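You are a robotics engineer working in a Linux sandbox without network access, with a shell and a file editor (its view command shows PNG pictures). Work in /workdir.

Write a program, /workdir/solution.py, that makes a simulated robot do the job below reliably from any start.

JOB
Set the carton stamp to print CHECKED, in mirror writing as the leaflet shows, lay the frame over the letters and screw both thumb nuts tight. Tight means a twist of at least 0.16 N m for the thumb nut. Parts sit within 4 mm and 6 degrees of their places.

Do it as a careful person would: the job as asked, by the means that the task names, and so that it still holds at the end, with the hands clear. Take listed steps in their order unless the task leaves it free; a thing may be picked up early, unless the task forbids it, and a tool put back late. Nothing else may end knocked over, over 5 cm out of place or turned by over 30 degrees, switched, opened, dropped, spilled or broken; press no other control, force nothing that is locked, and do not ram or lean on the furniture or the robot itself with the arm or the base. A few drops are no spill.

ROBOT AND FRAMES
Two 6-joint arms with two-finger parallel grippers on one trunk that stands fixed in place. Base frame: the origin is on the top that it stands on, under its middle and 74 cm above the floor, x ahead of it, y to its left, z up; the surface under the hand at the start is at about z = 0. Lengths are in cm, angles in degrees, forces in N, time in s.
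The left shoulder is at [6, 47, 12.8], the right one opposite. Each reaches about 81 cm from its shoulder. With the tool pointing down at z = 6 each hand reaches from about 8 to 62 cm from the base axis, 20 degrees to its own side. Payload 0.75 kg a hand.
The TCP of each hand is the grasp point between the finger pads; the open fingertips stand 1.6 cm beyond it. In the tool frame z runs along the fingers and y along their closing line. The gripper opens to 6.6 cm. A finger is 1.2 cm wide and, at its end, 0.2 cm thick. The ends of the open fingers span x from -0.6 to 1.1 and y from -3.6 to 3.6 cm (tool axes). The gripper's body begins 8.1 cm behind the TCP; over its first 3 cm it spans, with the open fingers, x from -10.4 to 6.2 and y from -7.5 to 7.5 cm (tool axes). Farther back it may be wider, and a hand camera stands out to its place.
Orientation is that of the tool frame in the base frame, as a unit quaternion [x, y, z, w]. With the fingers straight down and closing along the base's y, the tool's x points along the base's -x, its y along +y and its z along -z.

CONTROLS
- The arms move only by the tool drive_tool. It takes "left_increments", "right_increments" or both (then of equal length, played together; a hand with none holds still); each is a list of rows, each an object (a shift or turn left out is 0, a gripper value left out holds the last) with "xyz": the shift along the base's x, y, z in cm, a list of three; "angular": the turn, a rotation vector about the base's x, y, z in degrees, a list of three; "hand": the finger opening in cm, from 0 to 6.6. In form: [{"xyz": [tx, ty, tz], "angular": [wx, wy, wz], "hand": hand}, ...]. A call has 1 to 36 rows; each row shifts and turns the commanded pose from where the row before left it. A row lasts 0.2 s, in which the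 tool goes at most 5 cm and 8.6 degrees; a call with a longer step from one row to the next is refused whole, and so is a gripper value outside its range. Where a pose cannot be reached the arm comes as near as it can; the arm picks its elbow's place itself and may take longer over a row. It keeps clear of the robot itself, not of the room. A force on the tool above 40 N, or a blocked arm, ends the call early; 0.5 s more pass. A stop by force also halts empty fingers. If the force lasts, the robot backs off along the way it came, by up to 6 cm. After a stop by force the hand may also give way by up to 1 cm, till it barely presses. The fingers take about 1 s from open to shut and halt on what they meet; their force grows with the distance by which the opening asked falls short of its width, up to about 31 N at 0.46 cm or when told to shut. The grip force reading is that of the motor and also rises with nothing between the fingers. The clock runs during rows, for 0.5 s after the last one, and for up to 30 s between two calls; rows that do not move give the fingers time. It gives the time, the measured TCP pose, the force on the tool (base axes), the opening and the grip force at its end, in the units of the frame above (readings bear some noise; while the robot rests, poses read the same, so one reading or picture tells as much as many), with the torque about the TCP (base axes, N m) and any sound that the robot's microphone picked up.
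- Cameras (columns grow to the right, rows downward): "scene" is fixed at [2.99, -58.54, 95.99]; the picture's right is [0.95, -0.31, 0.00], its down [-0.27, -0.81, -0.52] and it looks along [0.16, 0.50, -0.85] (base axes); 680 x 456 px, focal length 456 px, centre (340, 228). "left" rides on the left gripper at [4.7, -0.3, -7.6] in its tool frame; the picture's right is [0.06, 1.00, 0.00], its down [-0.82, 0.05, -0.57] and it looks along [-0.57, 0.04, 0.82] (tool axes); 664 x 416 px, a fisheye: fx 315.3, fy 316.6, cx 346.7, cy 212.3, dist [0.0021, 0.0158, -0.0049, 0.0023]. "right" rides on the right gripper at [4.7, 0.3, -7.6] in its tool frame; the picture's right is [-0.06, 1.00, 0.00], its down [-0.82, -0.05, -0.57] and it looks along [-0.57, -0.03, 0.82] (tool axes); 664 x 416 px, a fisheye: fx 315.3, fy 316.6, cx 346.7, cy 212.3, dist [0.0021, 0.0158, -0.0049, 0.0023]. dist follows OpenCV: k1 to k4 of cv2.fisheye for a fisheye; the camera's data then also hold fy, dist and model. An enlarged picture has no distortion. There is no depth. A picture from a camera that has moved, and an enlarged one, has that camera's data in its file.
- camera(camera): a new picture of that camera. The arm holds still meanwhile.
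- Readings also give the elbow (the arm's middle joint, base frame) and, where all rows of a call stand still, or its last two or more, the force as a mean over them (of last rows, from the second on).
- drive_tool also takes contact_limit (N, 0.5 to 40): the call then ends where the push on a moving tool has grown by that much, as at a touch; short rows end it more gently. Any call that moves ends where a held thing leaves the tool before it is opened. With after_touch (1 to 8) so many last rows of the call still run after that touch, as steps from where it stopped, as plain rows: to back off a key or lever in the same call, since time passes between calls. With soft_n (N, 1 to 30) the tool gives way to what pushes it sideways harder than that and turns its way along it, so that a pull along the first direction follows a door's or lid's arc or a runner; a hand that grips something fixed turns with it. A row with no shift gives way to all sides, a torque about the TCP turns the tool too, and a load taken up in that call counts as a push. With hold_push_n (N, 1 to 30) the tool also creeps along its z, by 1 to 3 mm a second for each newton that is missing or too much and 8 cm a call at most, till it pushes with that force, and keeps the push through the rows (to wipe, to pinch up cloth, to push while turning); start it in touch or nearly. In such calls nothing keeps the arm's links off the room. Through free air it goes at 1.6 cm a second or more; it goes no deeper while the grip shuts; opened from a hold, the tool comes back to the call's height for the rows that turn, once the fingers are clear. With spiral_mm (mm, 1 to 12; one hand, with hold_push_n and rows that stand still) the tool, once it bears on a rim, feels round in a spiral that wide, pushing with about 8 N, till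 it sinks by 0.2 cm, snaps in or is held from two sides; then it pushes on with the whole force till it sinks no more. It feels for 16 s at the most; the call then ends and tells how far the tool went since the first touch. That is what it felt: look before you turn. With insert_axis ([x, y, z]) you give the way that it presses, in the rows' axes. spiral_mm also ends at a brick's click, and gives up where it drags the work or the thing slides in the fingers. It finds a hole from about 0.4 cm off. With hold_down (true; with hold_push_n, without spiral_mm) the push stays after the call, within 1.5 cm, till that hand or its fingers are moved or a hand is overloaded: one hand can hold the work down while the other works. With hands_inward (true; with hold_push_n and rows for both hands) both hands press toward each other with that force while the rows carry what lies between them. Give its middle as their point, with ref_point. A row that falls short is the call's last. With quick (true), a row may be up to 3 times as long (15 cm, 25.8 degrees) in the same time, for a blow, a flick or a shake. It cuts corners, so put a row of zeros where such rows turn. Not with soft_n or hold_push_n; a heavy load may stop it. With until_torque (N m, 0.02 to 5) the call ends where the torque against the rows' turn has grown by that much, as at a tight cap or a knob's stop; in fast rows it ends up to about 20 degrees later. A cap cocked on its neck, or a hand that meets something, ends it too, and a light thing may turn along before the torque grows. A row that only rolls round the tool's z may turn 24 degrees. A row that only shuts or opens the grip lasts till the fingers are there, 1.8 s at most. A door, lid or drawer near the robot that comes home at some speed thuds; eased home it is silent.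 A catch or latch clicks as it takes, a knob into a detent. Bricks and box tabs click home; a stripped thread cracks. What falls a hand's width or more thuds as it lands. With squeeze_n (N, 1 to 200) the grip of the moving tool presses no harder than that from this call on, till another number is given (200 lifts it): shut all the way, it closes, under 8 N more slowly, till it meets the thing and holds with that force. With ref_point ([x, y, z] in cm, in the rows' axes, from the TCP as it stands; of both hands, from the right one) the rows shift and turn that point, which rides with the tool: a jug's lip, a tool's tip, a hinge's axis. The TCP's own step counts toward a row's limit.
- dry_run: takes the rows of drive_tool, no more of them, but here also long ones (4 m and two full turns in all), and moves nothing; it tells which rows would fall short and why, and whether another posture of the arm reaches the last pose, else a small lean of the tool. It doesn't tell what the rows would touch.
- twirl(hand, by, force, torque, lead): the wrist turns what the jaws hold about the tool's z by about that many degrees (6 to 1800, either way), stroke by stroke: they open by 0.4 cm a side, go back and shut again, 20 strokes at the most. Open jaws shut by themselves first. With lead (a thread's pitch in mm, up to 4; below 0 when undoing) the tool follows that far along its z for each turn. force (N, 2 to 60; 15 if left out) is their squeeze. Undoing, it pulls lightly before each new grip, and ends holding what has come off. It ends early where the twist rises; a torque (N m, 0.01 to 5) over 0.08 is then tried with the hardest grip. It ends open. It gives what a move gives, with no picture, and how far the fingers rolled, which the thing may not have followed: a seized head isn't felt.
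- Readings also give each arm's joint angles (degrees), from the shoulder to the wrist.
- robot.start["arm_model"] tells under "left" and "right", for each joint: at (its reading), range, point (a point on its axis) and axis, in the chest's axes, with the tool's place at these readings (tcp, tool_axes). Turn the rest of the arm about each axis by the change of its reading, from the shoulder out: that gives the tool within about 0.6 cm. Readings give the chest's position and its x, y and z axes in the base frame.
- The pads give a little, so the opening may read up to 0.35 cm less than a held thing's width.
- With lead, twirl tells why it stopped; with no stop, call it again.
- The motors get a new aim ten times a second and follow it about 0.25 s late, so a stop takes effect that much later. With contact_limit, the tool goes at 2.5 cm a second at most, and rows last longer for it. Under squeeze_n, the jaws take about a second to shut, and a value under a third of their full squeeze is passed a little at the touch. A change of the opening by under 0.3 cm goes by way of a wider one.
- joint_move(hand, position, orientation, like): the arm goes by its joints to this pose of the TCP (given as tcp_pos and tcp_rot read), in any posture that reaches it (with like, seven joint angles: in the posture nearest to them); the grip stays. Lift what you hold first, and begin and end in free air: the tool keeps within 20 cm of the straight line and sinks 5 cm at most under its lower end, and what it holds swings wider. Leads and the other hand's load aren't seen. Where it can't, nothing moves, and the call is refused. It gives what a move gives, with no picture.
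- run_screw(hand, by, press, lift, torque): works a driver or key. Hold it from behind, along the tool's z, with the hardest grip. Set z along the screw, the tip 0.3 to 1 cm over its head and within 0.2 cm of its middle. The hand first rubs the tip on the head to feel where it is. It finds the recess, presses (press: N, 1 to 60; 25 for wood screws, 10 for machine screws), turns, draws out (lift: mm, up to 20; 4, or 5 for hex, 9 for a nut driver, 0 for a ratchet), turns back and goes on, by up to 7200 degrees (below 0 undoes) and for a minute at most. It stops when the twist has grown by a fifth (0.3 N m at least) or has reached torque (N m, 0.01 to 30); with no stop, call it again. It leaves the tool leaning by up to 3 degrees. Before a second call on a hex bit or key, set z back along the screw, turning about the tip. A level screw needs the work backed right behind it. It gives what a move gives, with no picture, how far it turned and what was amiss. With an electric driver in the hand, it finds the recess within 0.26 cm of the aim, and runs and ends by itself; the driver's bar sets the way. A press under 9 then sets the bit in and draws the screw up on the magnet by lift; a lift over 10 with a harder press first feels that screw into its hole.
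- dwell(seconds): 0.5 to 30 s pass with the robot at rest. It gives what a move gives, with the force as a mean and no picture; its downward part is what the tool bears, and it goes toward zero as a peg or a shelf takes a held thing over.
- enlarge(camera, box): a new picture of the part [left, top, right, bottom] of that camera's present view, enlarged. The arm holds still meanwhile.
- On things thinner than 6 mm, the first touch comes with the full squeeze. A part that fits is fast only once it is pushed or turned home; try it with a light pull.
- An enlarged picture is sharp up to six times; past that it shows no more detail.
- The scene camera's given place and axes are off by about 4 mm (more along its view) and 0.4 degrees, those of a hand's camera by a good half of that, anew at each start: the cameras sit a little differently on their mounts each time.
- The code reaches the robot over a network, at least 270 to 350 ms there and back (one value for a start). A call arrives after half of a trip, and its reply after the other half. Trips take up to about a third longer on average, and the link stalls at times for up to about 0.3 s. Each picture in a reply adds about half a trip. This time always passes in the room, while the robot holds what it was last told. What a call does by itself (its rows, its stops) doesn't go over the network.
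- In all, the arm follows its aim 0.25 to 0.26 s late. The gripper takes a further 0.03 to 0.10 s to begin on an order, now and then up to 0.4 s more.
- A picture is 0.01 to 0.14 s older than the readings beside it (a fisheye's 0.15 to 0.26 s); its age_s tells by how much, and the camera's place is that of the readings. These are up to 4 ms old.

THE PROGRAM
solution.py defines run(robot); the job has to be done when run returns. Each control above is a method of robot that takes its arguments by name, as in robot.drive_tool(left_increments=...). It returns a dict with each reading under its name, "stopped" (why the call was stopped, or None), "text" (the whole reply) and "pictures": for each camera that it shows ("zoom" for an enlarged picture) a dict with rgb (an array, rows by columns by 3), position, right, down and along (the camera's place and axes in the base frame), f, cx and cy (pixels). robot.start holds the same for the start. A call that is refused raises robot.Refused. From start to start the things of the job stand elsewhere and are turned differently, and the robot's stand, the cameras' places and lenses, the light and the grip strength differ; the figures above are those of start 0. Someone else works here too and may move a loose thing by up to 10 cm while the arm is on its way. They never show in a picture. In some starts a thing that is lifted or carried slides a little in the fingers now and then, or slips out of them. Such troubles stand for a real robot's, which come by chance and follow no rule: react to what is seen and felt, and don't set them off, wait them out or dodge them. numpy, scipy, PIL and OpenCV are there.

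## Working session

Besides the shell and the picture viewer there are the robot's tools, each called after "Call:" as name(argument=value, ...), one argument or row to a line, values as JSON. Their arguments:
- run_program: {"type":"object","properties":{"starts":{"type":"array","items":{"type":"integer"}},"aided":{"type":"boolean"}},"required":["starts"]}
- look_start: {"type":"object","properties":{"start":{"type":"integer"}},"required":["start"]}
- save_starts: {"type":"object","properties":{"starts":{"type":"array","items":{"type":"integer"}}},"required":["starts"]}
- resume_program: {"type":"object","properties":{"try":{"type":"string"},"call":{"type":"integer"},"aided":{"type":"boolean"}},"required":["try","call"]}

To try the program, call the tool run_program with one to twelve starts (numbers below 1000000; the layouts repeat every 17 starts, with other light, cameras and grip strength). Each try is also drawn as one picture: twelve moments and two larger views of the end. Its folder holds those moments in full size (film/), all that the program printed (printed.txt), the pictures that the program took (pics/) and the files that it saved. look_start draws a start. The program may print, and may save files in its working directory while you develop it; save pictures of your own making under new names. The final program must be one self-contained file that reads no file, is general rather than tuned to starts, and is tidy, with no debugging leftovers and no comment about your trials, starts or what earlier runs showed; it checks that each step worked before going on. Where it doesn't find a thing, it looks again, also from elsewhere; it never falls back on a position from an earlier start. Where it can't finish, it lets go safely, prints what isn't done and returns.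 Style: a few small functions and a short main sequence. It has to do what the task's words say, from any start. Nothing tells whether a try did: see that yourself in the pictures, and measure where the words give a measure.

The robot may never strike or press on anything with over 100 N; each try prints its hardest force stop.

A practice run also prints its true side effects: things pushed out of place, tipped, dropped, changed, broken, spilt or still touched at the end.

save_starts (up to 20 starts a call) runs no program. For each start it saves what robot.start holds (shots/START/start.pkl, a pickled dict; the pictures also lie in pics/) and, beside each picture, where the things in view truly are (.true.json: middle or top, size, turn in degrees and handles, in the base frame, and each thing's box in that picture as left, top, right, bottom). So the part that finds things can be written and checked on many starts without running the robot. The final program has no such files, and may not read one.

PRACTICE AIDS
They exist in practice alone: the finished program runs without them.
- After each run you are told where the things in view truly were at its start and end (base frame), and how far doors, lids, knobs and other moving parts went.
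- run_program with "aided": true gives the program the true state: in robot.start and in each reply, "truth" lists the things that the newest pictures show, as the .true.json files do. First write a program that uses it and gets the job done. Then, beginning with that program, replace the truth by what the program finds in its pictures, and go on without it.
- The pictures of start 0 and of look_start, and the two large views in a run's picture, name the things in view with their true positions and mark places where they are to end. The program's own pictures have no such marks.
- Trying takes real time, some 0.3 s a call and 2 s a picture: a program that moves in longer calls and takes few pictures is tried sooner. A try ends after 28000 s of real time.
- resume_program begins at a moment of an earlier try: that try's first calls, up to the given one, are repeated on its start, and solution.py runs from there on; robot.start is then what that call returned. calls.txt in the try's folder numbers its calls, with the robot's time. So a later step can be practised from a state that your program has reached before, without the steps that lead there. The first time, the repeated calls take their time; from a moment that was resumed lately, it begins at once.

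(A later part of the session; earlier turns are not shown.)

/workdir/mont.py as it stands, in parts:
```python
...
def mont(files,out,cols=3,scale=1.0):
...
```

```bash
cd /workdir && ls && cat exlib.py && cat kin.py && cat geo.py && cat mont.py
```

```text
blockfit.pkl
err10.pkl
err13.pkl
ex1.py
ex2.py
ex3.py
ex4.py
exlib.py
g1.py
g2.py
g3.py
g4.py
g5.py
g6.py
g7.py
geo.py
kin.py
mont.py
pics
runs
shots
solution.py
stampfit.pkl
start0
v
import numpy as np, pickle, time, cv2
from scipy.spatial.transform import Rotation as R
LOG=[]
def down(yaw):
    return R.from_euler('z',yaw,degrees=True)*R.from_quat([0,1,0,0])
def proj(c,P):
    P=np.atleast_2d(P)-c['position']
    x,y,z=P@c['right'],P@c['down'],P@c['along']
    if c.get('model')=='fisheye':
        r=np.hypot(x,y)+1e-12; t=np.arctan2(r,z); k=c['dist']
        td=t*(1+k[0]*t**2+k[1]*t**4+k[2]*t**6+k[3]*t**8)
        return np.stack([c['f']*td*x/r+c['cx'],c['fy']*td*y/r+c['cy']],-1)
    return np.stack([c['f']*x/z+c['cx'],c['f']*y/z+c['cy']],-1)
class Ex:
    def __init__(s,robot):
        s.r=robot; s.last=robot.start
        s.cmd={h:(np.array(robot.start[h+'_tcp_pos']),R.from_quat(robot.start[h+'_tcp_rot'])) for h in ('left','right')}
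        s.cam={}
    def go(s,h,p,rot,hand=None,step=4,hold=0,**kw):
        p0,r0=s.cmd[h]; d=np.array(p)-p0; w=(rot*r0.inv()).as_rotvec(degrees=True)
        n=int(max(1,np.ceil(np.linalg.norm(d)/step),np.ceil(np.linalg.norm(w)/8)))
        rows=[{'xyz':list(d/n),'angular':list(w/n)} for i in range(n)]+[{} for i in range(hold)]
        if hand is not None: rows[0]['hand']=hand
        r=s.r.drive_tool(**{h+'_increments':rows},**kw)
        s.cmd[h]=(np.array(p,float),rot); s.last=r
        LOG.append(('go',h,np.array(p,float),rot.as_quat(),r))
        if r['stopped']: print('STOP',r['stopped'])
        return r
    def pic(s,c,tag=''):
        r=s.r.camera(camera=c); LOG.append(('pic',c,tag,r,s.last)); s.cam[c]=r['pictures'][c]; return r['pictures'][c]
    def zoom(s,c,box,tag=''):
        r=s.r.enlarge(camera=c,box=[int(b) for b in box]); LOG.append(('zoom',c,tag,r,s.last)); return r['pictures']['zoom']
    def save(s):
        pickle.dump((s.r.start,LOG),open('log.pkl','wb'))
import numpy as np
from scipy.spatial.transform import Rotation as R
J=[0,1,3,4,5,6]
class Kin:
    def __init__(s,start,h):
        m=start['arm_model'][h]; s.q0=np.array(m['at'])[J]; s.P=np.array(m['point'])[J]+[0,0,12.8]; s.A=np.array(m['axis'])[J]; s.A/=np.linalg.norm(s.A,axis=1)[:,None]
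        s.p=np.array(m['tcp'])+[0,0,12.8]; s.R=R.from_matrix(np.array(m['tool_axes']).T).as_matrix()
    def fk(s,q):
        M=np.eye(3);t=np.zeros(3);ax=[];pt=[]
        for a,p,d in zip(s.A,s.P,np.radians(q-s.q0)):
            ax.append(M@a);pt.append(M@p+t)
            Q=R.from_rotvec(a*d).as_matrix(); t=t+M@(p-Q@p); M=M@Q
        p=M@s.p+t; ax=np.array(ax)
        return p,M@s.R,np.r_[np.cross(ax,p-np.array(pt)).T*np.pi/180,ax.T]
    def ik(s,p,Rm,q):
        for i in range(8):
            a,b,Jm=s.fk(q); q=q+np.linalg.solve(Jm,np.r_[p-a,R.from_matrix(Rm@b.T).as_rotvec(degrees=True)])
        return q
import numpy as np, cv2, pickle
from scipy.spatial.transform import Rotation as R
from scipy.optimize import least_squares
from scipy.ndimage import map_coordinates
from mont import mont
def camR(c): 
    M=np.stack([c['right'],c['down'],c['along']],1); u,s,v=np.linalg.svd(M); return u@v
def pc(c,P):
    x,y,z=P.T
    if c.get('model')=='fisheye':
        r=np.hypot(x,y)+1e-12; t=np.arctan2(r,z); k=c['dist']
        td=t*(1+k[0]*t**2+k[1]*t**4+k[2]*t**6+k[3]*t**8)
        return np.stack([c['f']*td*x/r+c['cx'],c['fy']*td*y/r+c['cy']],-1)
    return np.stack([c['f']*x/z+c['cx'],c['f']*y/z+c['cy']],-1)
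def tf(x,P): return P@R.from_rotvec(x[:3]).as_matrix().T+x[3:6]
def nominal(c,pos,yaw):
    Rc=camR(c); Ro=R.from_euler('z',yaw,degrees=True).as_matrix()
    return np.r_[R.from_matrix(Rc.T@Ro).as_rotvec(),Rc.T@(np.array(pos)-c['position'])]
def pnp(c,x0,P,U):
    return least_squares(lambda x:(pc(c,tf(x,np.array(P,float)))-np.array(U)).ravel(),x0).x
def search(img,u,n,rng,sig=1.0):
    s=np.arange(-rng,rng+.01,.5)
    pts=u[:,None]+s[None,:,None]*n[:,None]
    t=np.stack([-n[:,1],n[:,0]],1)[:,None]
    prof=0
    for o in (-2,0,2):
        q=pts+o*t
        prof=prof+np.stack([map_coordinates(img[...,k],[q[...,1]-.5,q[...,0]-.5],order=1,mode='nearest') for k in range(3)],-1)
    g=np.linalg.norm(prof[:,2:]-prof[:,:-2],axis=-1)/3; s=s[1:-1]
    i=np.clip((g*np.exp(-.5*(s/rng/.8)**2)).argmax(1),1,len(s)-2); k=np.arange(len(u))
    a,b,c=g[k,i-1],g[k,i],g[k,i+1]
    d=s[i]+.5*np.clip(.5*(a-c)/np.minimum(a-2*b+c,-1e-9),-1,1)
    return d,b
def samples(segs,N):
    A=np.array([s[0] for s in segs],float);B=np.array([s[1] for s in segs],float)
    P=np.concatenate([a+(b-a)*((np.arange(n)+.5)/n*.9+.05)[:,None] for a,b,n in zip(A,B,N)])
    D=np.concatenate([np.tile((b-a)/np.linalg.norm(b-a),(n,1)) for a,b,n in zip(A,B,N)])
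    return P,D
def draw(c,x,segs,col=(255,0,0),img=None):
    img=c['rgb'].copy() if img is None else img
    for a,b in [s[:2] for s in segs]:
        P=tf(x,np.linspace(a,b,12)); P=P[P[:,2]>.5]
        if len(P)>1: cv2.polylines(img,[np.int32((pc(c,P)-.5)*16)],False,col,1,cv2.LINE_AA,4)
    return img
def bundle(cams,xs,model,par,free,ranges,step=.25,dark=0):
    xs=[x.copy() for x in xs]; par=dict(par)
    imgs=[cv2.GaussianBlur(c['rgb'].astype(np.float32),(0,0),1.0) for c in cams]
    for it,rng in enumerate(ranges):
        obs=[]
        for c,x,img in zip(cams,xs,imgs):
            eye=R.from_rotvec(x[:3]).inv().apply(-x[3:])
            segs=model(par,eye,c); N=[max(1,int(np.linalg.norm(np.subtract(s[0],s[1]))/step)) for s in segs]
            P,D=samples(segs,N); Pc=tf(x,P); u=pc(c,Pc); t=pc(c,tf(x,P+.01*D))-u; t/=np.linalg.norm(t,axis=1)[:,None]
            n=np.stack([-t[:,1],t[:,0]],1); d,g=search(img,u,n,rng)
            h,w=img.shape[:2]; ok=(Pc[:,2]>1)&(u[:,0]>5)&(u[:,0]<w-5)&(u[:,1]>5)&(u[:,1]<h-5)&(g>4)
            if dark:
                m=cv2.dilate(cv2.morphologyEx((img.max(-1)<dark).astype(np.uint8),cv2.MORPH_OPEN,np.ones((25,25))),np.ones((13,13)))
                ok&=m[np.clip(u[:,1].astype(int),0,h-1),np.clip(u[:,0].astype(int),0,w-1)]==0
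            obs.append((eye,N,ok,n,u+d[:,None]*n))
        fr=free if it>=1 else []
        def res(v):
            p=dict(par); p.update(zip(fr,v)); out=[]
            for k,(c,(eye,N,ok,n,q)) in enumerate(zip(cams,obs)):
                P,_=samples(model(p,eye,c),N)
                out.append((((pc(c,tf(v[len(fr)+6*k:][:6],P))-q)*n).sum(1))[ok])
            return np.concatenate(out)
        r=least_squares(res,np.r_[[par[k] for k in fr],np.concatenate(xs)],loss='cauchy',f_scale=max(.7,rng/5),x_scale='jac',max_nfev=25)
        par.update(zip(fr,r.x)); xs=list(r.x[len(fr):].reshape(-1,6))
    print({k:round(float(par[k]),3) for k in free},'med',np.median(abs(r.fun)).round(2))
    return xs,par
import sys
from PIL import Image, ImageDraw
def mont(files,out,cols=3,scale=1.0):
    ims=[Image.open(f).convert('RGB') if isinstance(f,str) else Image.fromarray(f) for f in files]
    w=int(max(i.width for i in ims)*scale); h=int(max(i.height for i in ims)*scale)
    rows=(len(ims)+cols-1)//cols
    W=Image.new('RGB',(w*min(cols,len(ims)),h*rows))
    for k,i in enumerate(ims):
        i=i.resize((int(i.width*scale),int(i.height*scale)),Image.LANCZOS)
        if isinstance(files[k],str): ImageDraw.Draw(i).text((3,3),files[k].split('/')[-1],fill=(255,0,255))
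        W.paste(i,(w*(k%cols),h*(k//cols)))
    W.save(out)
if __name__=='__main__':
    mont(sys.argv[4:],sys.argv[1],int(sys.argv[2]),float(sys.argv[3]))
```

View /workdir/start0/pics/000_scene.png

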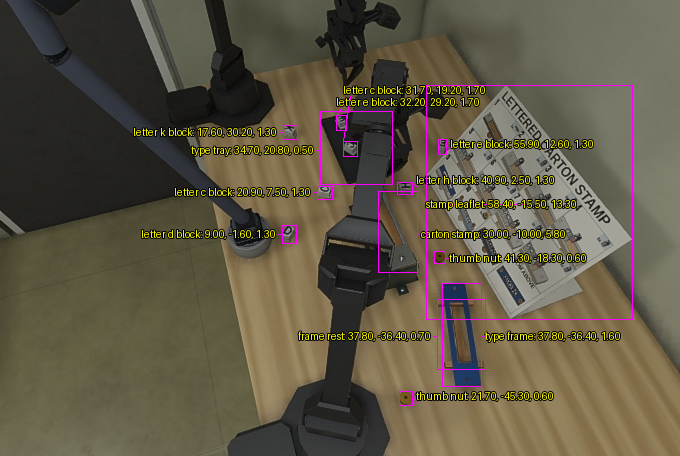

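View /workdir/start0/pics/000_right.png

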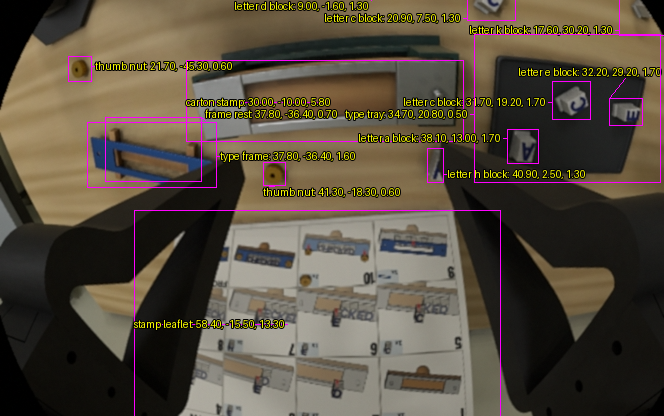

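```bash
cd /workdir && ls shots/0 shots/0/pics && python3 - <<'E'
import json,glob
for s in range(17):
    T={}
    for f in glob.glob(f'shots/{s}/pics/*.true.json'):
        d=json.load(open(f))
        if s==0 and 'scene' in f: print(json.dumps(d)[:700])
        break
E
cat g2.py | head -60
```

```text
shots/0:
pics
start.pkl

shots/0/pics:
000_left.json
000_left.png
000_left.true.json
000_right.json
000_right.png
000_right.true.json
000_scene.json
000_scene.png
000_scene.true.json
{"time_s": 0.0, "things": [{"name": "letter d block", "centre": [9.0, -1.6, 1.3], "size": [2.0, 3.6, 2.7], "yaw": 136.0, "tilt": 0, "foot_top_z": [0.0, 2.7], "box": [282, 225, 296, 243]}, {"name": "letter e block", "centre": [32.2, 29.2, 1.7], "size": [1.6, 3.6, 2.7], "yaw": 8.0, "tilt": 0, "foot_top_z": [0.4, 3.1], "box": [336, 115, 346, 130]}, {"name": "letter k block", "centre": [17.6, 30.2, 1.3], "size": [1.9, 3.6, 2.7], "yaw": 49.0, "tilt": 0, "foot_top_z": [0.0, 2.7], "box": [283, 125, 297, 139]}, {"name": "letter c block", "centre": [20.9, 7.5, 1.3], "size": [1.8, 3.6, 2.7], "yaw": -122.0, "tilt": 0, "foot_top_z": [0.0, 2.7], "box": [317, 186, 332, 199]}, {"name": "letter e block", "c
from geo import *
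cams,xs,par=pickle.load(open('stampfit.pkl','rb'))
def crop(c,x,P,half,k=6):
    u=pc(c,tf(x,np.array([P],float)))[0]; x0,y0=int(u[0]-half),int(u[1]-half)
    M=np.float32([[k,0,-k*x0+(k-1)/2],[0,k,-k*y0+(k-1)/2]])
    im=cv2.warpAffine(c['rgb'],M,(2*half*k,2*half*k),flags=cv2.INTER_CUBIC)
    im=np.clip(im*1.5,0,255).astype(np.uint8)
    c2=dict(c,f=c['f']*k,cx=(c['cx']-x0)*k,cy=(c['cy']-y0)*k,rgb=im); return c2
def circ(cx,cy,z,r,n=16):
    a=np.linspace(0,2*np.pi,n+1); P=np.c_[cx+r*np.cos(a),cy+r*np.sin(a),z+0*a]; return list(zip(P[:-1],P[1:]))
out=[]
for k,sg in ((2,-1),(4,-1),(5,1)):
    c=crop(cams[k],xs[k],(sg*10,0,9.8),45,5)
    out.append(draw(c,xs[k],circ(sg*10,0,9,.3)+circ(sg*10,0,10.6,.3)))
for k,P in ((2,(-6.5,1.85,9)),(4,(-6.5,1.85,9)),(5,(6.5,-1.85,9))):
    c=crop(cams[k],xs[k],P,45,5); a,b=np.sign(P[:2])
    def L(l,w,z): return [((a*l,b*w,z),(a*l,b*(w-.4),z)),((a*(l-.4),b*w,z),(a*l,b*w,z))]
    im=draw(c,xs[k],L(6.6,1.94,9)); im=draw(c,xs[k],L(6.5,1.84,8.9),(0,255,0),im); im=draw(c,xs[k],L(6.5,1.84,8.5),(0,255,255),im)
    out.append(im)
mont(out,'v/a.png',3,1)
```

```bash
cd /workdir && ls v runs/* | head -120
```

```text
runs/002_start10:
blk.png
calls.txt
film
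film.png
frame.png
leaf.png
leaf1.png
leaf2.png
leaf3.png
leaf4.png
nut.png
pics
printed.txt
solution.py
stamp.png

runs/003_start10:
calls.txt
film
film.png
log.pkl
pics
printed.txt
solution.py

runs/004_start10:
calls.txt
film
film.png
log.pkl
pics
printed.txt
solution.py

runs/005_start10:
calls.txt
film
film.png
log.pkl
pics
printed.txt
solution.py

runs/005_start13:
calls.txt
film
film.png
log.pkl
pics
printed.txt
solution.py

runs/006_start2:
calls.txt
film
film.png
log.pkl
pics
printed.txt
solution.py

runs/007_start10:
calls.txt
film
film.png
log.pkl
pics
printed.txt
solution.py

runs/007_start12:
calls.txt
film
film.png
log.pkl
pics
printed.txt
solution.py

runs/007_start6:
calls.txt
film
film.png
log.pkl
pics
printed.txt
solution.py

v:
a.png
b.png
scenes0.png
scenes1.png
scenes2.png
```

```bash
cd /workdir && cat > truth.py <<'E'
import json,glob
def truth(s):
    T=[]
    for f in sorted(glob.glob(f'/workdir/shots/{s}/pics/*.true.json')):
        for t in json.load(open(f))['things']:
            if not any(u['name']==t['name'] and u['centre']==t['centre'] for u in T): T.append(t)
    return T
if __name__=='__main__':
    for s in range(17):
        print(s,' '.join(f"{t['name'].replace('letter ','').replace(' block','').replace('type ','').replace('thumb ','').replace('carton ','').replace('stamp l','l').replace('frame r','r')}({t['centre'][0]:.0f},{t['centre'][1]:.0f},{t['yaw']:.0f}{'T' if t['centre'][2]==1.7 else ''}{' tilt%d'%t['tilt'] if t['tilt'] else ''})" for t in truth(s) if 'rest' not in t['name']))
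E
python3 truth.py
```

```text
0 d(9,-2,136) e(32,29,8T) k(18,30,49) c(21,8,-122) e(56,13,-31) h(41,2,78) c(32,19,32T) frame(38,-36,-108) nut(41,-18,40) nut(22,-45,53) stamp(30,-10,-90) tray(35,21,-89) a(38,13,-91T) leaflet(58,-16,-87)
1 d(14,-8,-77) e(52,12,-37) k(42,7,-109) c(6,-7,-138) e(36,-2,17) h(36,-20,55) c(26,34,74) frame(27,-49,-66) nut(13,-26,8) nut(39,-25,28) stamp(25,-15,-90) a(31,7,-92T) tray(28,14,-90) leaflet(58,-14,-91)
2 d(11,28,-92) e(37,25,25T) k(41,-0,70) c(46,28,174) e(16,-2,-72) h(22,17,12) c(37,16,95T) frame(41,-39,-72) nut(11,-18,169) nut(39,-6,-78) stamp(30,-10,-90) tray(34,19,-91) a(37,11,-93T) leaflet(62,-8,-99)
3 d(26,26,-53T) e(29,-7,-131) k(8,-1,6) c(4,8,-162) e(33,11,65) h(32,2,-162) c(18,39,39) frame(24,-43,-126) nut(9,-32,-34) nut(-1,-32,91) stamp(20,-10,-90) leaflet(50,-2,-102) tray(23,20,-90) a(26,12,-92T)
4 d(-0,16,162) e(11,9,58) k(19,28,31T) c(30,16,-130) e(36,23,41) h(29,5,51) c(36,15,-54) frame(30,-26,-64) nut(17,-37,178) nut(3,-21,-154) stamp(20,0,-90) leaflet(53,0,-90) a(24,26,-99T) tray(22,34,-97)
5 d(9,-6,-143) e(52,24,-136) k(8,6,17) c(19,-11,-100 tilt9) e(41,5,-165) h(27,18,137T) c(38,35,95) frame(33,-40,-116) nut(30,-26,-92) nut(13,-20,-35) stamp(25,-10,-90) leaflet(52,-23,-91) a(30,10,-91T) tray(27,18,-89)
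6 d(18,3,-86) e(45,-6,-93) k(31,28,-77T) c(49,9,-53) e(39,-6,-49) h(22,23,118) c(41,-16,-25) frame(39,-47,-127) nut(21,-18,72) nut(39,-23,-89) stamp(30,-15,-90) a(35,10,-91T) tray(32,18,-89) leaflet(61,-17,-95)
7 d(9,-2,-134) e(34,-12,66) k(29,33,-107) c(8,7,-32) e(14,7,-65) h(33,-3,147) c(42,6,136) frame(28,-43,-88) nut(15,-11,-118) nut(18,-41,-63) stamp(25,-15,-90) tray(28,14,-90) a(31,7,-92T) leaflet(56,-21,-92)
8 d(40,7,-37) e(15,34,166) k(9,12,100) c(46,27,-123) e(18,-4,16 tilt90) h(38,-1,-111) c(8,26,53) frame(27,-38,-55) nut(16,-12,-173) nut(33,-10,-14) stamp(25,-10,-90) a(31,12,-92T) tray(28,20,-90) leaflet(58,-11,-100)
9 d(48,14,-114) e(17,-16,-91) k(32,15,84T) c(44,-2,162) e(20,6,17) h(33,35,-149) c(10,31,-148) frame(42,-31,-103) nut(23,-38,6) nut(21,-28,-44) stamp(30,-10,-90) tray(33,19,-90) a(36,11,-92T) leaflet(62,-16,-83)
10 d(15,21,79) e(38,-11,-116) k(31,37,144) c(47,21,5) e(21,16,-19) h(40,4,29) c(18,-5,48) frame(27,-40,-94) nut(15,-12,25) nut(22,-21,88) tray(33,20,-90) a(36,12,-92T) stamp(30,-10,-90)
11 d(45,28,-98) e(38,2,-79) k(42,47,117) c(45,19,-41) e(32,45,108) h(42,13,18) c(15,9,70) frame(37,-32,-60) nut(17,-38,98) nut(45,-16,176) tray(33,30,-90) a(36,22,-92T)
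12 d(44,-8,-176) e(21,36,69) k(53,16,-107) c(50,30,-27) e(14,25,-34) h(9,12,-125) c(49,-2,128) frame(39,-35,-96) nut(31,-30,36) nut(50,-38,-5) stamp(30,-10,-90) a(36,12,-92T) tray(33,20,-90) leaflet(64,-9,-93)
13 d(36,18,-54) e(27,35,68) k(5,20,131) c(1,28,-48) e(30,3,-13) h(7,6,-69) c(1,13,-106) frame(31,-30,-83) nut(20,-38,49) nut(29,-6,-75) stamp(20,-10,-90) a(26,12,-92T) tray(23,20,-90) leaflet(54,-8,-82)
14 d(55,23,-150) e(19,-0,-82) k(39,-7,33) c(52,10,-49) e(15,35,147) h(33,24,-79T) c(37,7,-118) frame(35,-38,-63) nut(12,-19,113) nut(20,-40,-147) stamp(30,-10,-90) a(36,16,-94T) tray(33,24,-92) leaflet(58,-23,-85)
15 d(43,17,-136) e(23,20,4T) k(34,-1,7) c(24,13,53T) e(20,33,85) h(10,-13,-117) c(16,4,-42) frame(32,-46,-72) nut(12,-21,-39) nut(36,-17,-150) stamp(25,-15,-90) a(31,7,-92T) tray(28,14,-90) leaflet(57,-11,-83)
16 d(32,-4,91) e(22,24,-24T) k(36,28,70) c(27,29,0T) e(31,2,-59) h(34,8,158) c(7,14,139) frame(26,-40,-121) nut(33,-24,64) nut(14,-26,81) stamp(20,-10,-90) a(26,12,-92T) tray(23,20,-90) leaflet(52,-10,-76)
```

View /workdir/v/b.png

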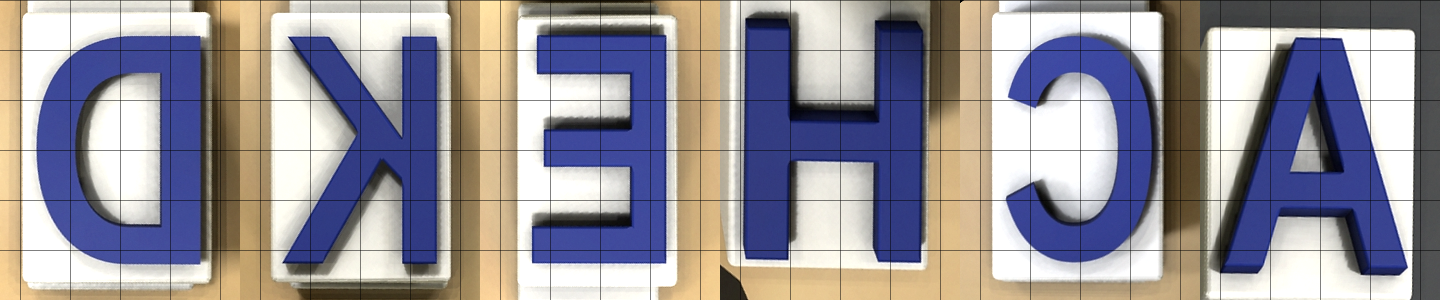

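View /workdir/runs/002_start10/leaf.png

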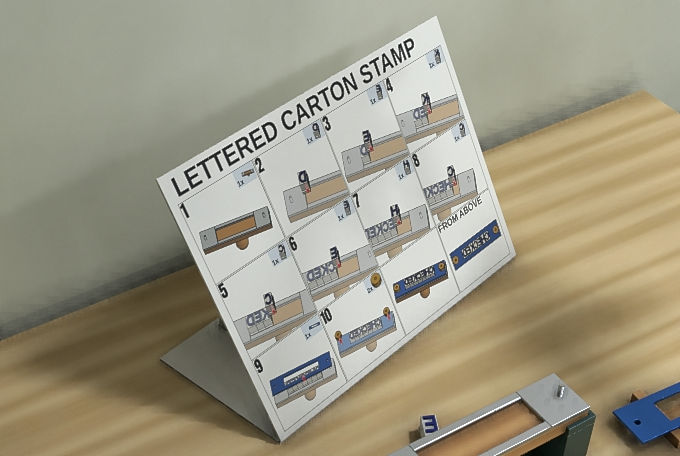

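```bash
cd /workdir && cat > t1.py <<'E'
import pickle,numpy as np,cv2
from mont import mont
st,L=pickle.load(open('runs/004_start10/log.pkl','rb'))
for i,e in enumerate(L):
    if e[0]!='go': print(i,e[0],e[1],e[2],end=' | ')
print()
m=pickle.load(open('shots/0/start.pkl','rb'))['arm_model']
for h in m: 
    for k,v in m[h].items(): print(h,k,v)
def warm(rgb):
    f=cv2.GaussianBlur(rgb.astype(np.float32),(0,0),1); return (f[...,0]-f[...,2])/(f[...,0]+f[...,2]+12)
out=[]
P=[list(e[3]['pictures'].values())[0]['rgb'] for e in L if e[0]!='go']
for p in P[-12:][::2]+P[1:4:2]:
    p=cv2.resize(p,(400,int(400*p.shape[0]/p.shape[1])),interpolation=cv2.INTER_AREA)
    out+= [p,cv2.applyColorMap(np.uint8(np.clip(128+warm(p)*200,0,255)),cv2.COLORMAP_TURBO)[...,::-1].copy()]
mont(out,'v/a.png',4,1)
E
python3 t1.py
```

```text
3 pic left letter d block | 4 zoom left letter d block | 6 pic left letter d block | 7 zoom left letter d block | 9 pic left letter d block | 10 zoom left letter d block | 14 pic left letter k block | 15 zoom left letter k block | 17 pic left letter k block | 18 zoom left letter k block | 20 pic left letter k block | 21 zoom left letter k block | 25 pic left letter e block | 26 zoom left letter e block | 28 pic left letter e block | 29 zoom left letter e block | 31 pic left letter e block | 32 zoom left letter e block | 36 pic left letter h block | 37 zoom left letter h block | 39 pic left letter h block | 40 zoom left letter h block | 44 pic right letter c block | 45 zoom right letter c block | 47 pic right letter c block | 48 zoom right letter c block | 52 pic left letter a block | 53 zoom left letter a block | 55 pic left letter a block | 56 zoom left letter a block | 58 pic left letter a block | 59 zoom left letter a block | 64 pic right s | 65 zoom right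 s | 67 pic right s | 68 zoom right s | 70 pic right s | 71 zoom right s | 73 pic right s | 74 zoom right s | 76 pic right s | 77 zoom right s | 79 pic right s | 80 zoom right s | 82 pic right s | 83 zoom right s | 85 pic right s | 86 zoom right s | 88 pic right s | 89 zoom right s | 91 pic right s | 92 zoom right s | 94 pic right s | 97 pic right s | 98 zoom right s | 
left at [49.49, 1.86, 0.0, 78.32, 0.01, 100.68, 49.25]
left range [[-175.0, 175.0], [-104.0, 70.0], [0.0, 0.0], [2.0, 178.0], [-175.0, 175.0], [-105.0, 126.0], [-175.0, 175.0]]
left point [[6.0, 47.0, -4.8], [6.0, 47.0, 0.0], [6.0, 47.0, 0.0], [10.5, 41.74, 29.79], [23.3, 26.75, 33.21], [29.7, 19.26, 34.91], [29.6, 19.38, 24.44]]
left axis [[0.0, 0.0, -1.0], [0.7603, 0.6495, 0.0], [0.0, 0.0, 0.0], [0.7603, 0.6495, 0.0], [-0.64, 0.7492, -0.1706], [0.7603, 0.6495, -0.0001], [0.0098, -0.0113, 0.9999]]
left slides [False, False, False, False, False, False, False]
left tcp [29.51, 19.49, 14.94]
left tool_axes [[-1.0, 0.0035, 0.009], [0.0036, 0.9999, 0.0113], [-0.009, 0.0113, -0.9999]]
right at [61.38, 25.88, 0.0, 43.93, 0.09, 111.22, 61.11]
right range [[-175.0, 175.0], [-104.0, 70.0], [0.0, 0.0], [2.0, 178.0], [-175.0, 175.0], [-105.0, 126.0], [-175.0, 175.0]]
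right point [[6.0, -47.0, -4.8], [6.0, -47.0, 0.0], [6.0, -47.0, 0.0], [14.84, -30.8, 24.4], [23.83, -14.33, 31.3], [28.33, -6.09, 34.75], [28.22, -6.25, 24.28]]
right axis [[0.0, 0.0, 1.0], [-0.8778, 0.479, 0.0], [0.0, 0.0, 0.0], [-0.8778, 0.479, 0.0], [0.4496, 0.8238, 0.3452], [-0.8781, 0.4785, 0.0015], [-0.0099, -0.0151, -0.9998]]
right slides [False, False, False, False, False, False, False]
right tcp [28.14, -6.39, 14.78]
right tool_axes [[-0.9999, -0.0045, 0.0092], [-0.0046, 0.9999, -0.015], [-0.0091, -0.0151, -0.9998]]
```

View /workdir/v/a.png

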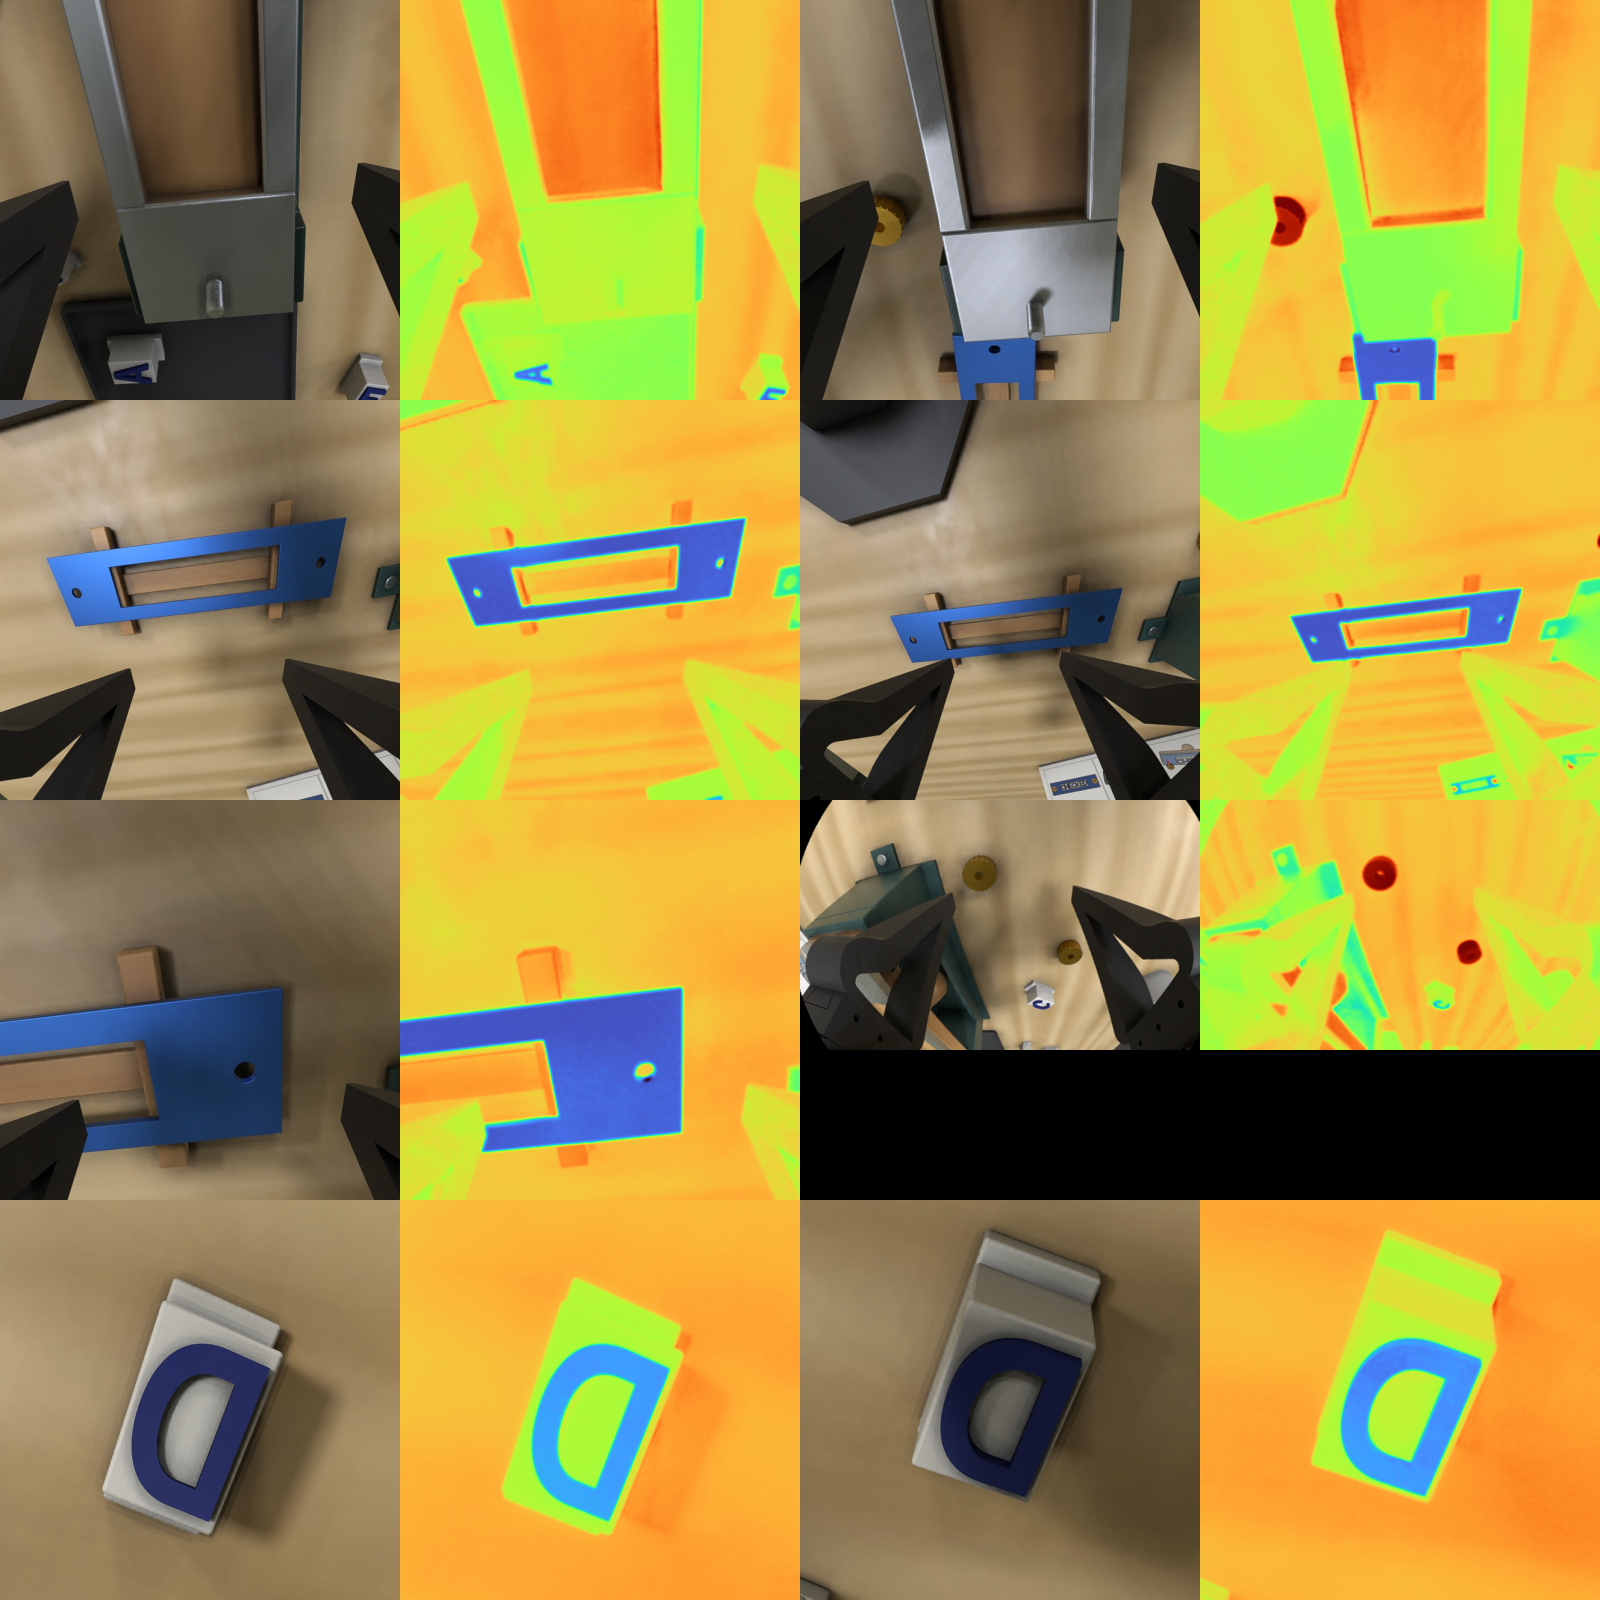

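```bash
cd /workdir && cat > t2.py <<'E'
import pickle,numpy as np,cv2
from mont import mont
out=[]
for s in range(17):
    st=pickle.load(open(f'shots/{s}/start.pkl','rb'))
    for h in ('left','right'):
        rgb=st['pictures'][h]['rgb']; f=cv2.GaussianBlur(rgb.astype(np.float32),(0,0),.8)+1
        w=np.log(f[...,0]/f[...,2]); g=np.log(f[...,1]/np.sqrt(f[...,0]*f[...,2])); v=f.mean(-1)
        top=np.s_[:150,60:600]
        m=(w[top]>np.percentile(w[top],35))&(v[top]>40)
        fin=np.r_[f[215:235,180:215].reshape(-1,3),f[215:235,480:510].reshape(-1,3)]
        noise=np.median(abs(rgb[top].astype(float)-cv2.medianBlur(rgb,5)[top]))
        W=np.median(w[top][m])
        print(s,h,'wood w %.2f g %.3f v %.0f'%(W,np.median(g[top][m]),np.median(v[top][m])),'finger',np.median(fin,0).round(),'%.2f'%np.log(np.median(fin[:,0]/fin[:,2])),noise, round(st['pictures'][h]['f']))
        if h=='left' and s<12: out+=[rgb,cv2.applyColorMap(np.uint8(np.clip(128+(w-W+.5)*100,0,255)),cv2.COLORMAP_TURBO)[...,::-1].copy()]
mont(out,'v/a.png',4,.66)
E
python3 t2.py
```

```text
0 left wood w 0.52 g 0.087 v 120 finger [27. 26. 25.] 0.14 1.0 315
0 right wood w 0.50 g 0.088 v 107 finger [12. 10. 10.] 0.22 0.0 315
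1 left wood w 0.42 g 0.087 v 102 finger [19. 19. 19.] 0.06 0.0 315
1 right wood w 0.49 g 0.092 v 113 finger [22. 21. 18.] 0.24 1.0 315
2 left wood w 0.55 g 0.091 v 151 finger [37. 33. 29.] 0.19 1.0 315
2 right wood w 0.47 g 0.093 v 132 finger [24. 23. 19.] 0.20 0.0 315
3 left wood w 0.55 g 0.097 v 126 finger [28. 27. 22.] 0.10 1.0 315
3 right wood w 0.53 g 0.094 v 98 finger [22. 20. 16.] 0.25 1.0 315
4 left wood w 0.54 g 0.116 v 99 finger [20. 20. 18.] 0.09 0.0 315
4 right wood w 0.58 g 0.095 v 113 finger [14. 12. 10.] 0.34 1.0 315
5 left wood w 0.51 g 0.077 v 127 finger [30. 29. 28.] 0.06 1.0 315
5 right wood w 0.61 g 0.091 v 106 finger [10.  9.  7.] 0.39 1.0 315
6 left wood w 0.35 g 0.080 v 137 finger [27. 27. 28.] 0.04 1.0 315
6 right wood w 0.39 g 0.062 v 135 finger [18. 18. 18.] 0.15 1.0 315
7 left wood w 0.54 g 0.096 v 103 finger [23. 22. 20.] 0.18 0.0 315
7 right wood w 0.50 g 0.065 v 111 finger [19. 17. 15.] 0.29 1.0 315
8 left wood w 0.58 g 0.088 v 112 finger [29. 27. 26.] 0.18 0.0 315
8 right wood w 0.40 g 0.094 v 119 finger [14. 14. 13.] 0.13 0.0 315
9 left wood w 0.57 g 0.085 v 107 finger [26. 24. 22.] 0.15 1.0 315
9 right wood w 0.44 g 0.082 v 137 finger [17. 17. 16.] 0.09 1.0 315
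10 left wood w 0.49 g 0.100 v 136 finger [35. 35. 34.] 0.09 1.0 315
10 right wood w 0.40 g 0.068 v 152 finger [29. 27. 22.] 0.16 1.0 315
11 left wood w 0.48 g 0.074 v 102 finger [20. 17. 16.] 0.11 0.0 315
11 right wood w 0.35 g 0.082 v 147 finger [8. 7. 5.] 0.25 0.0 315
12 left wood w 0.47 g 0.080 v 150 finger [31. 28. 26.] 0.07 1.0 315
12 right wood w 0.41 g 0.072 v 116 finger [21. 20. 17.] 0.19 1.0 315
13 left wood w 0.57 g 0.108 v 100 finger [25. 25. 22.] 0.21 1.0 315
13 right wood w 0.55 g 0.099 v 93 finger [19. 17. 13.] 0.32 1.0 315
14 left wood w 0.46 g 0.106 v 112 finger [25. 26. 25.] 0.08 1.0 315
14 right wood w 0.49 g 0.084 v 119 finger [25. 23. 18.] 0.25 1.0 315
15 left wood w 0.53 g 0.110 v 115 finger [28. 27. 26.] 0.12 1.0 315
15 right wood w 0.61 g 0.079 v 103 finger [18. 16. 13.] 0.40 1.0 315
16 left wood w 0.64 g 0.059 v 105 finger [26. 21. 20.] 0.22 1.0 315
16 right wood w 0.56 g 0.075 v 101 finger [13. 12. 11.] 0.28 1.0 315
```

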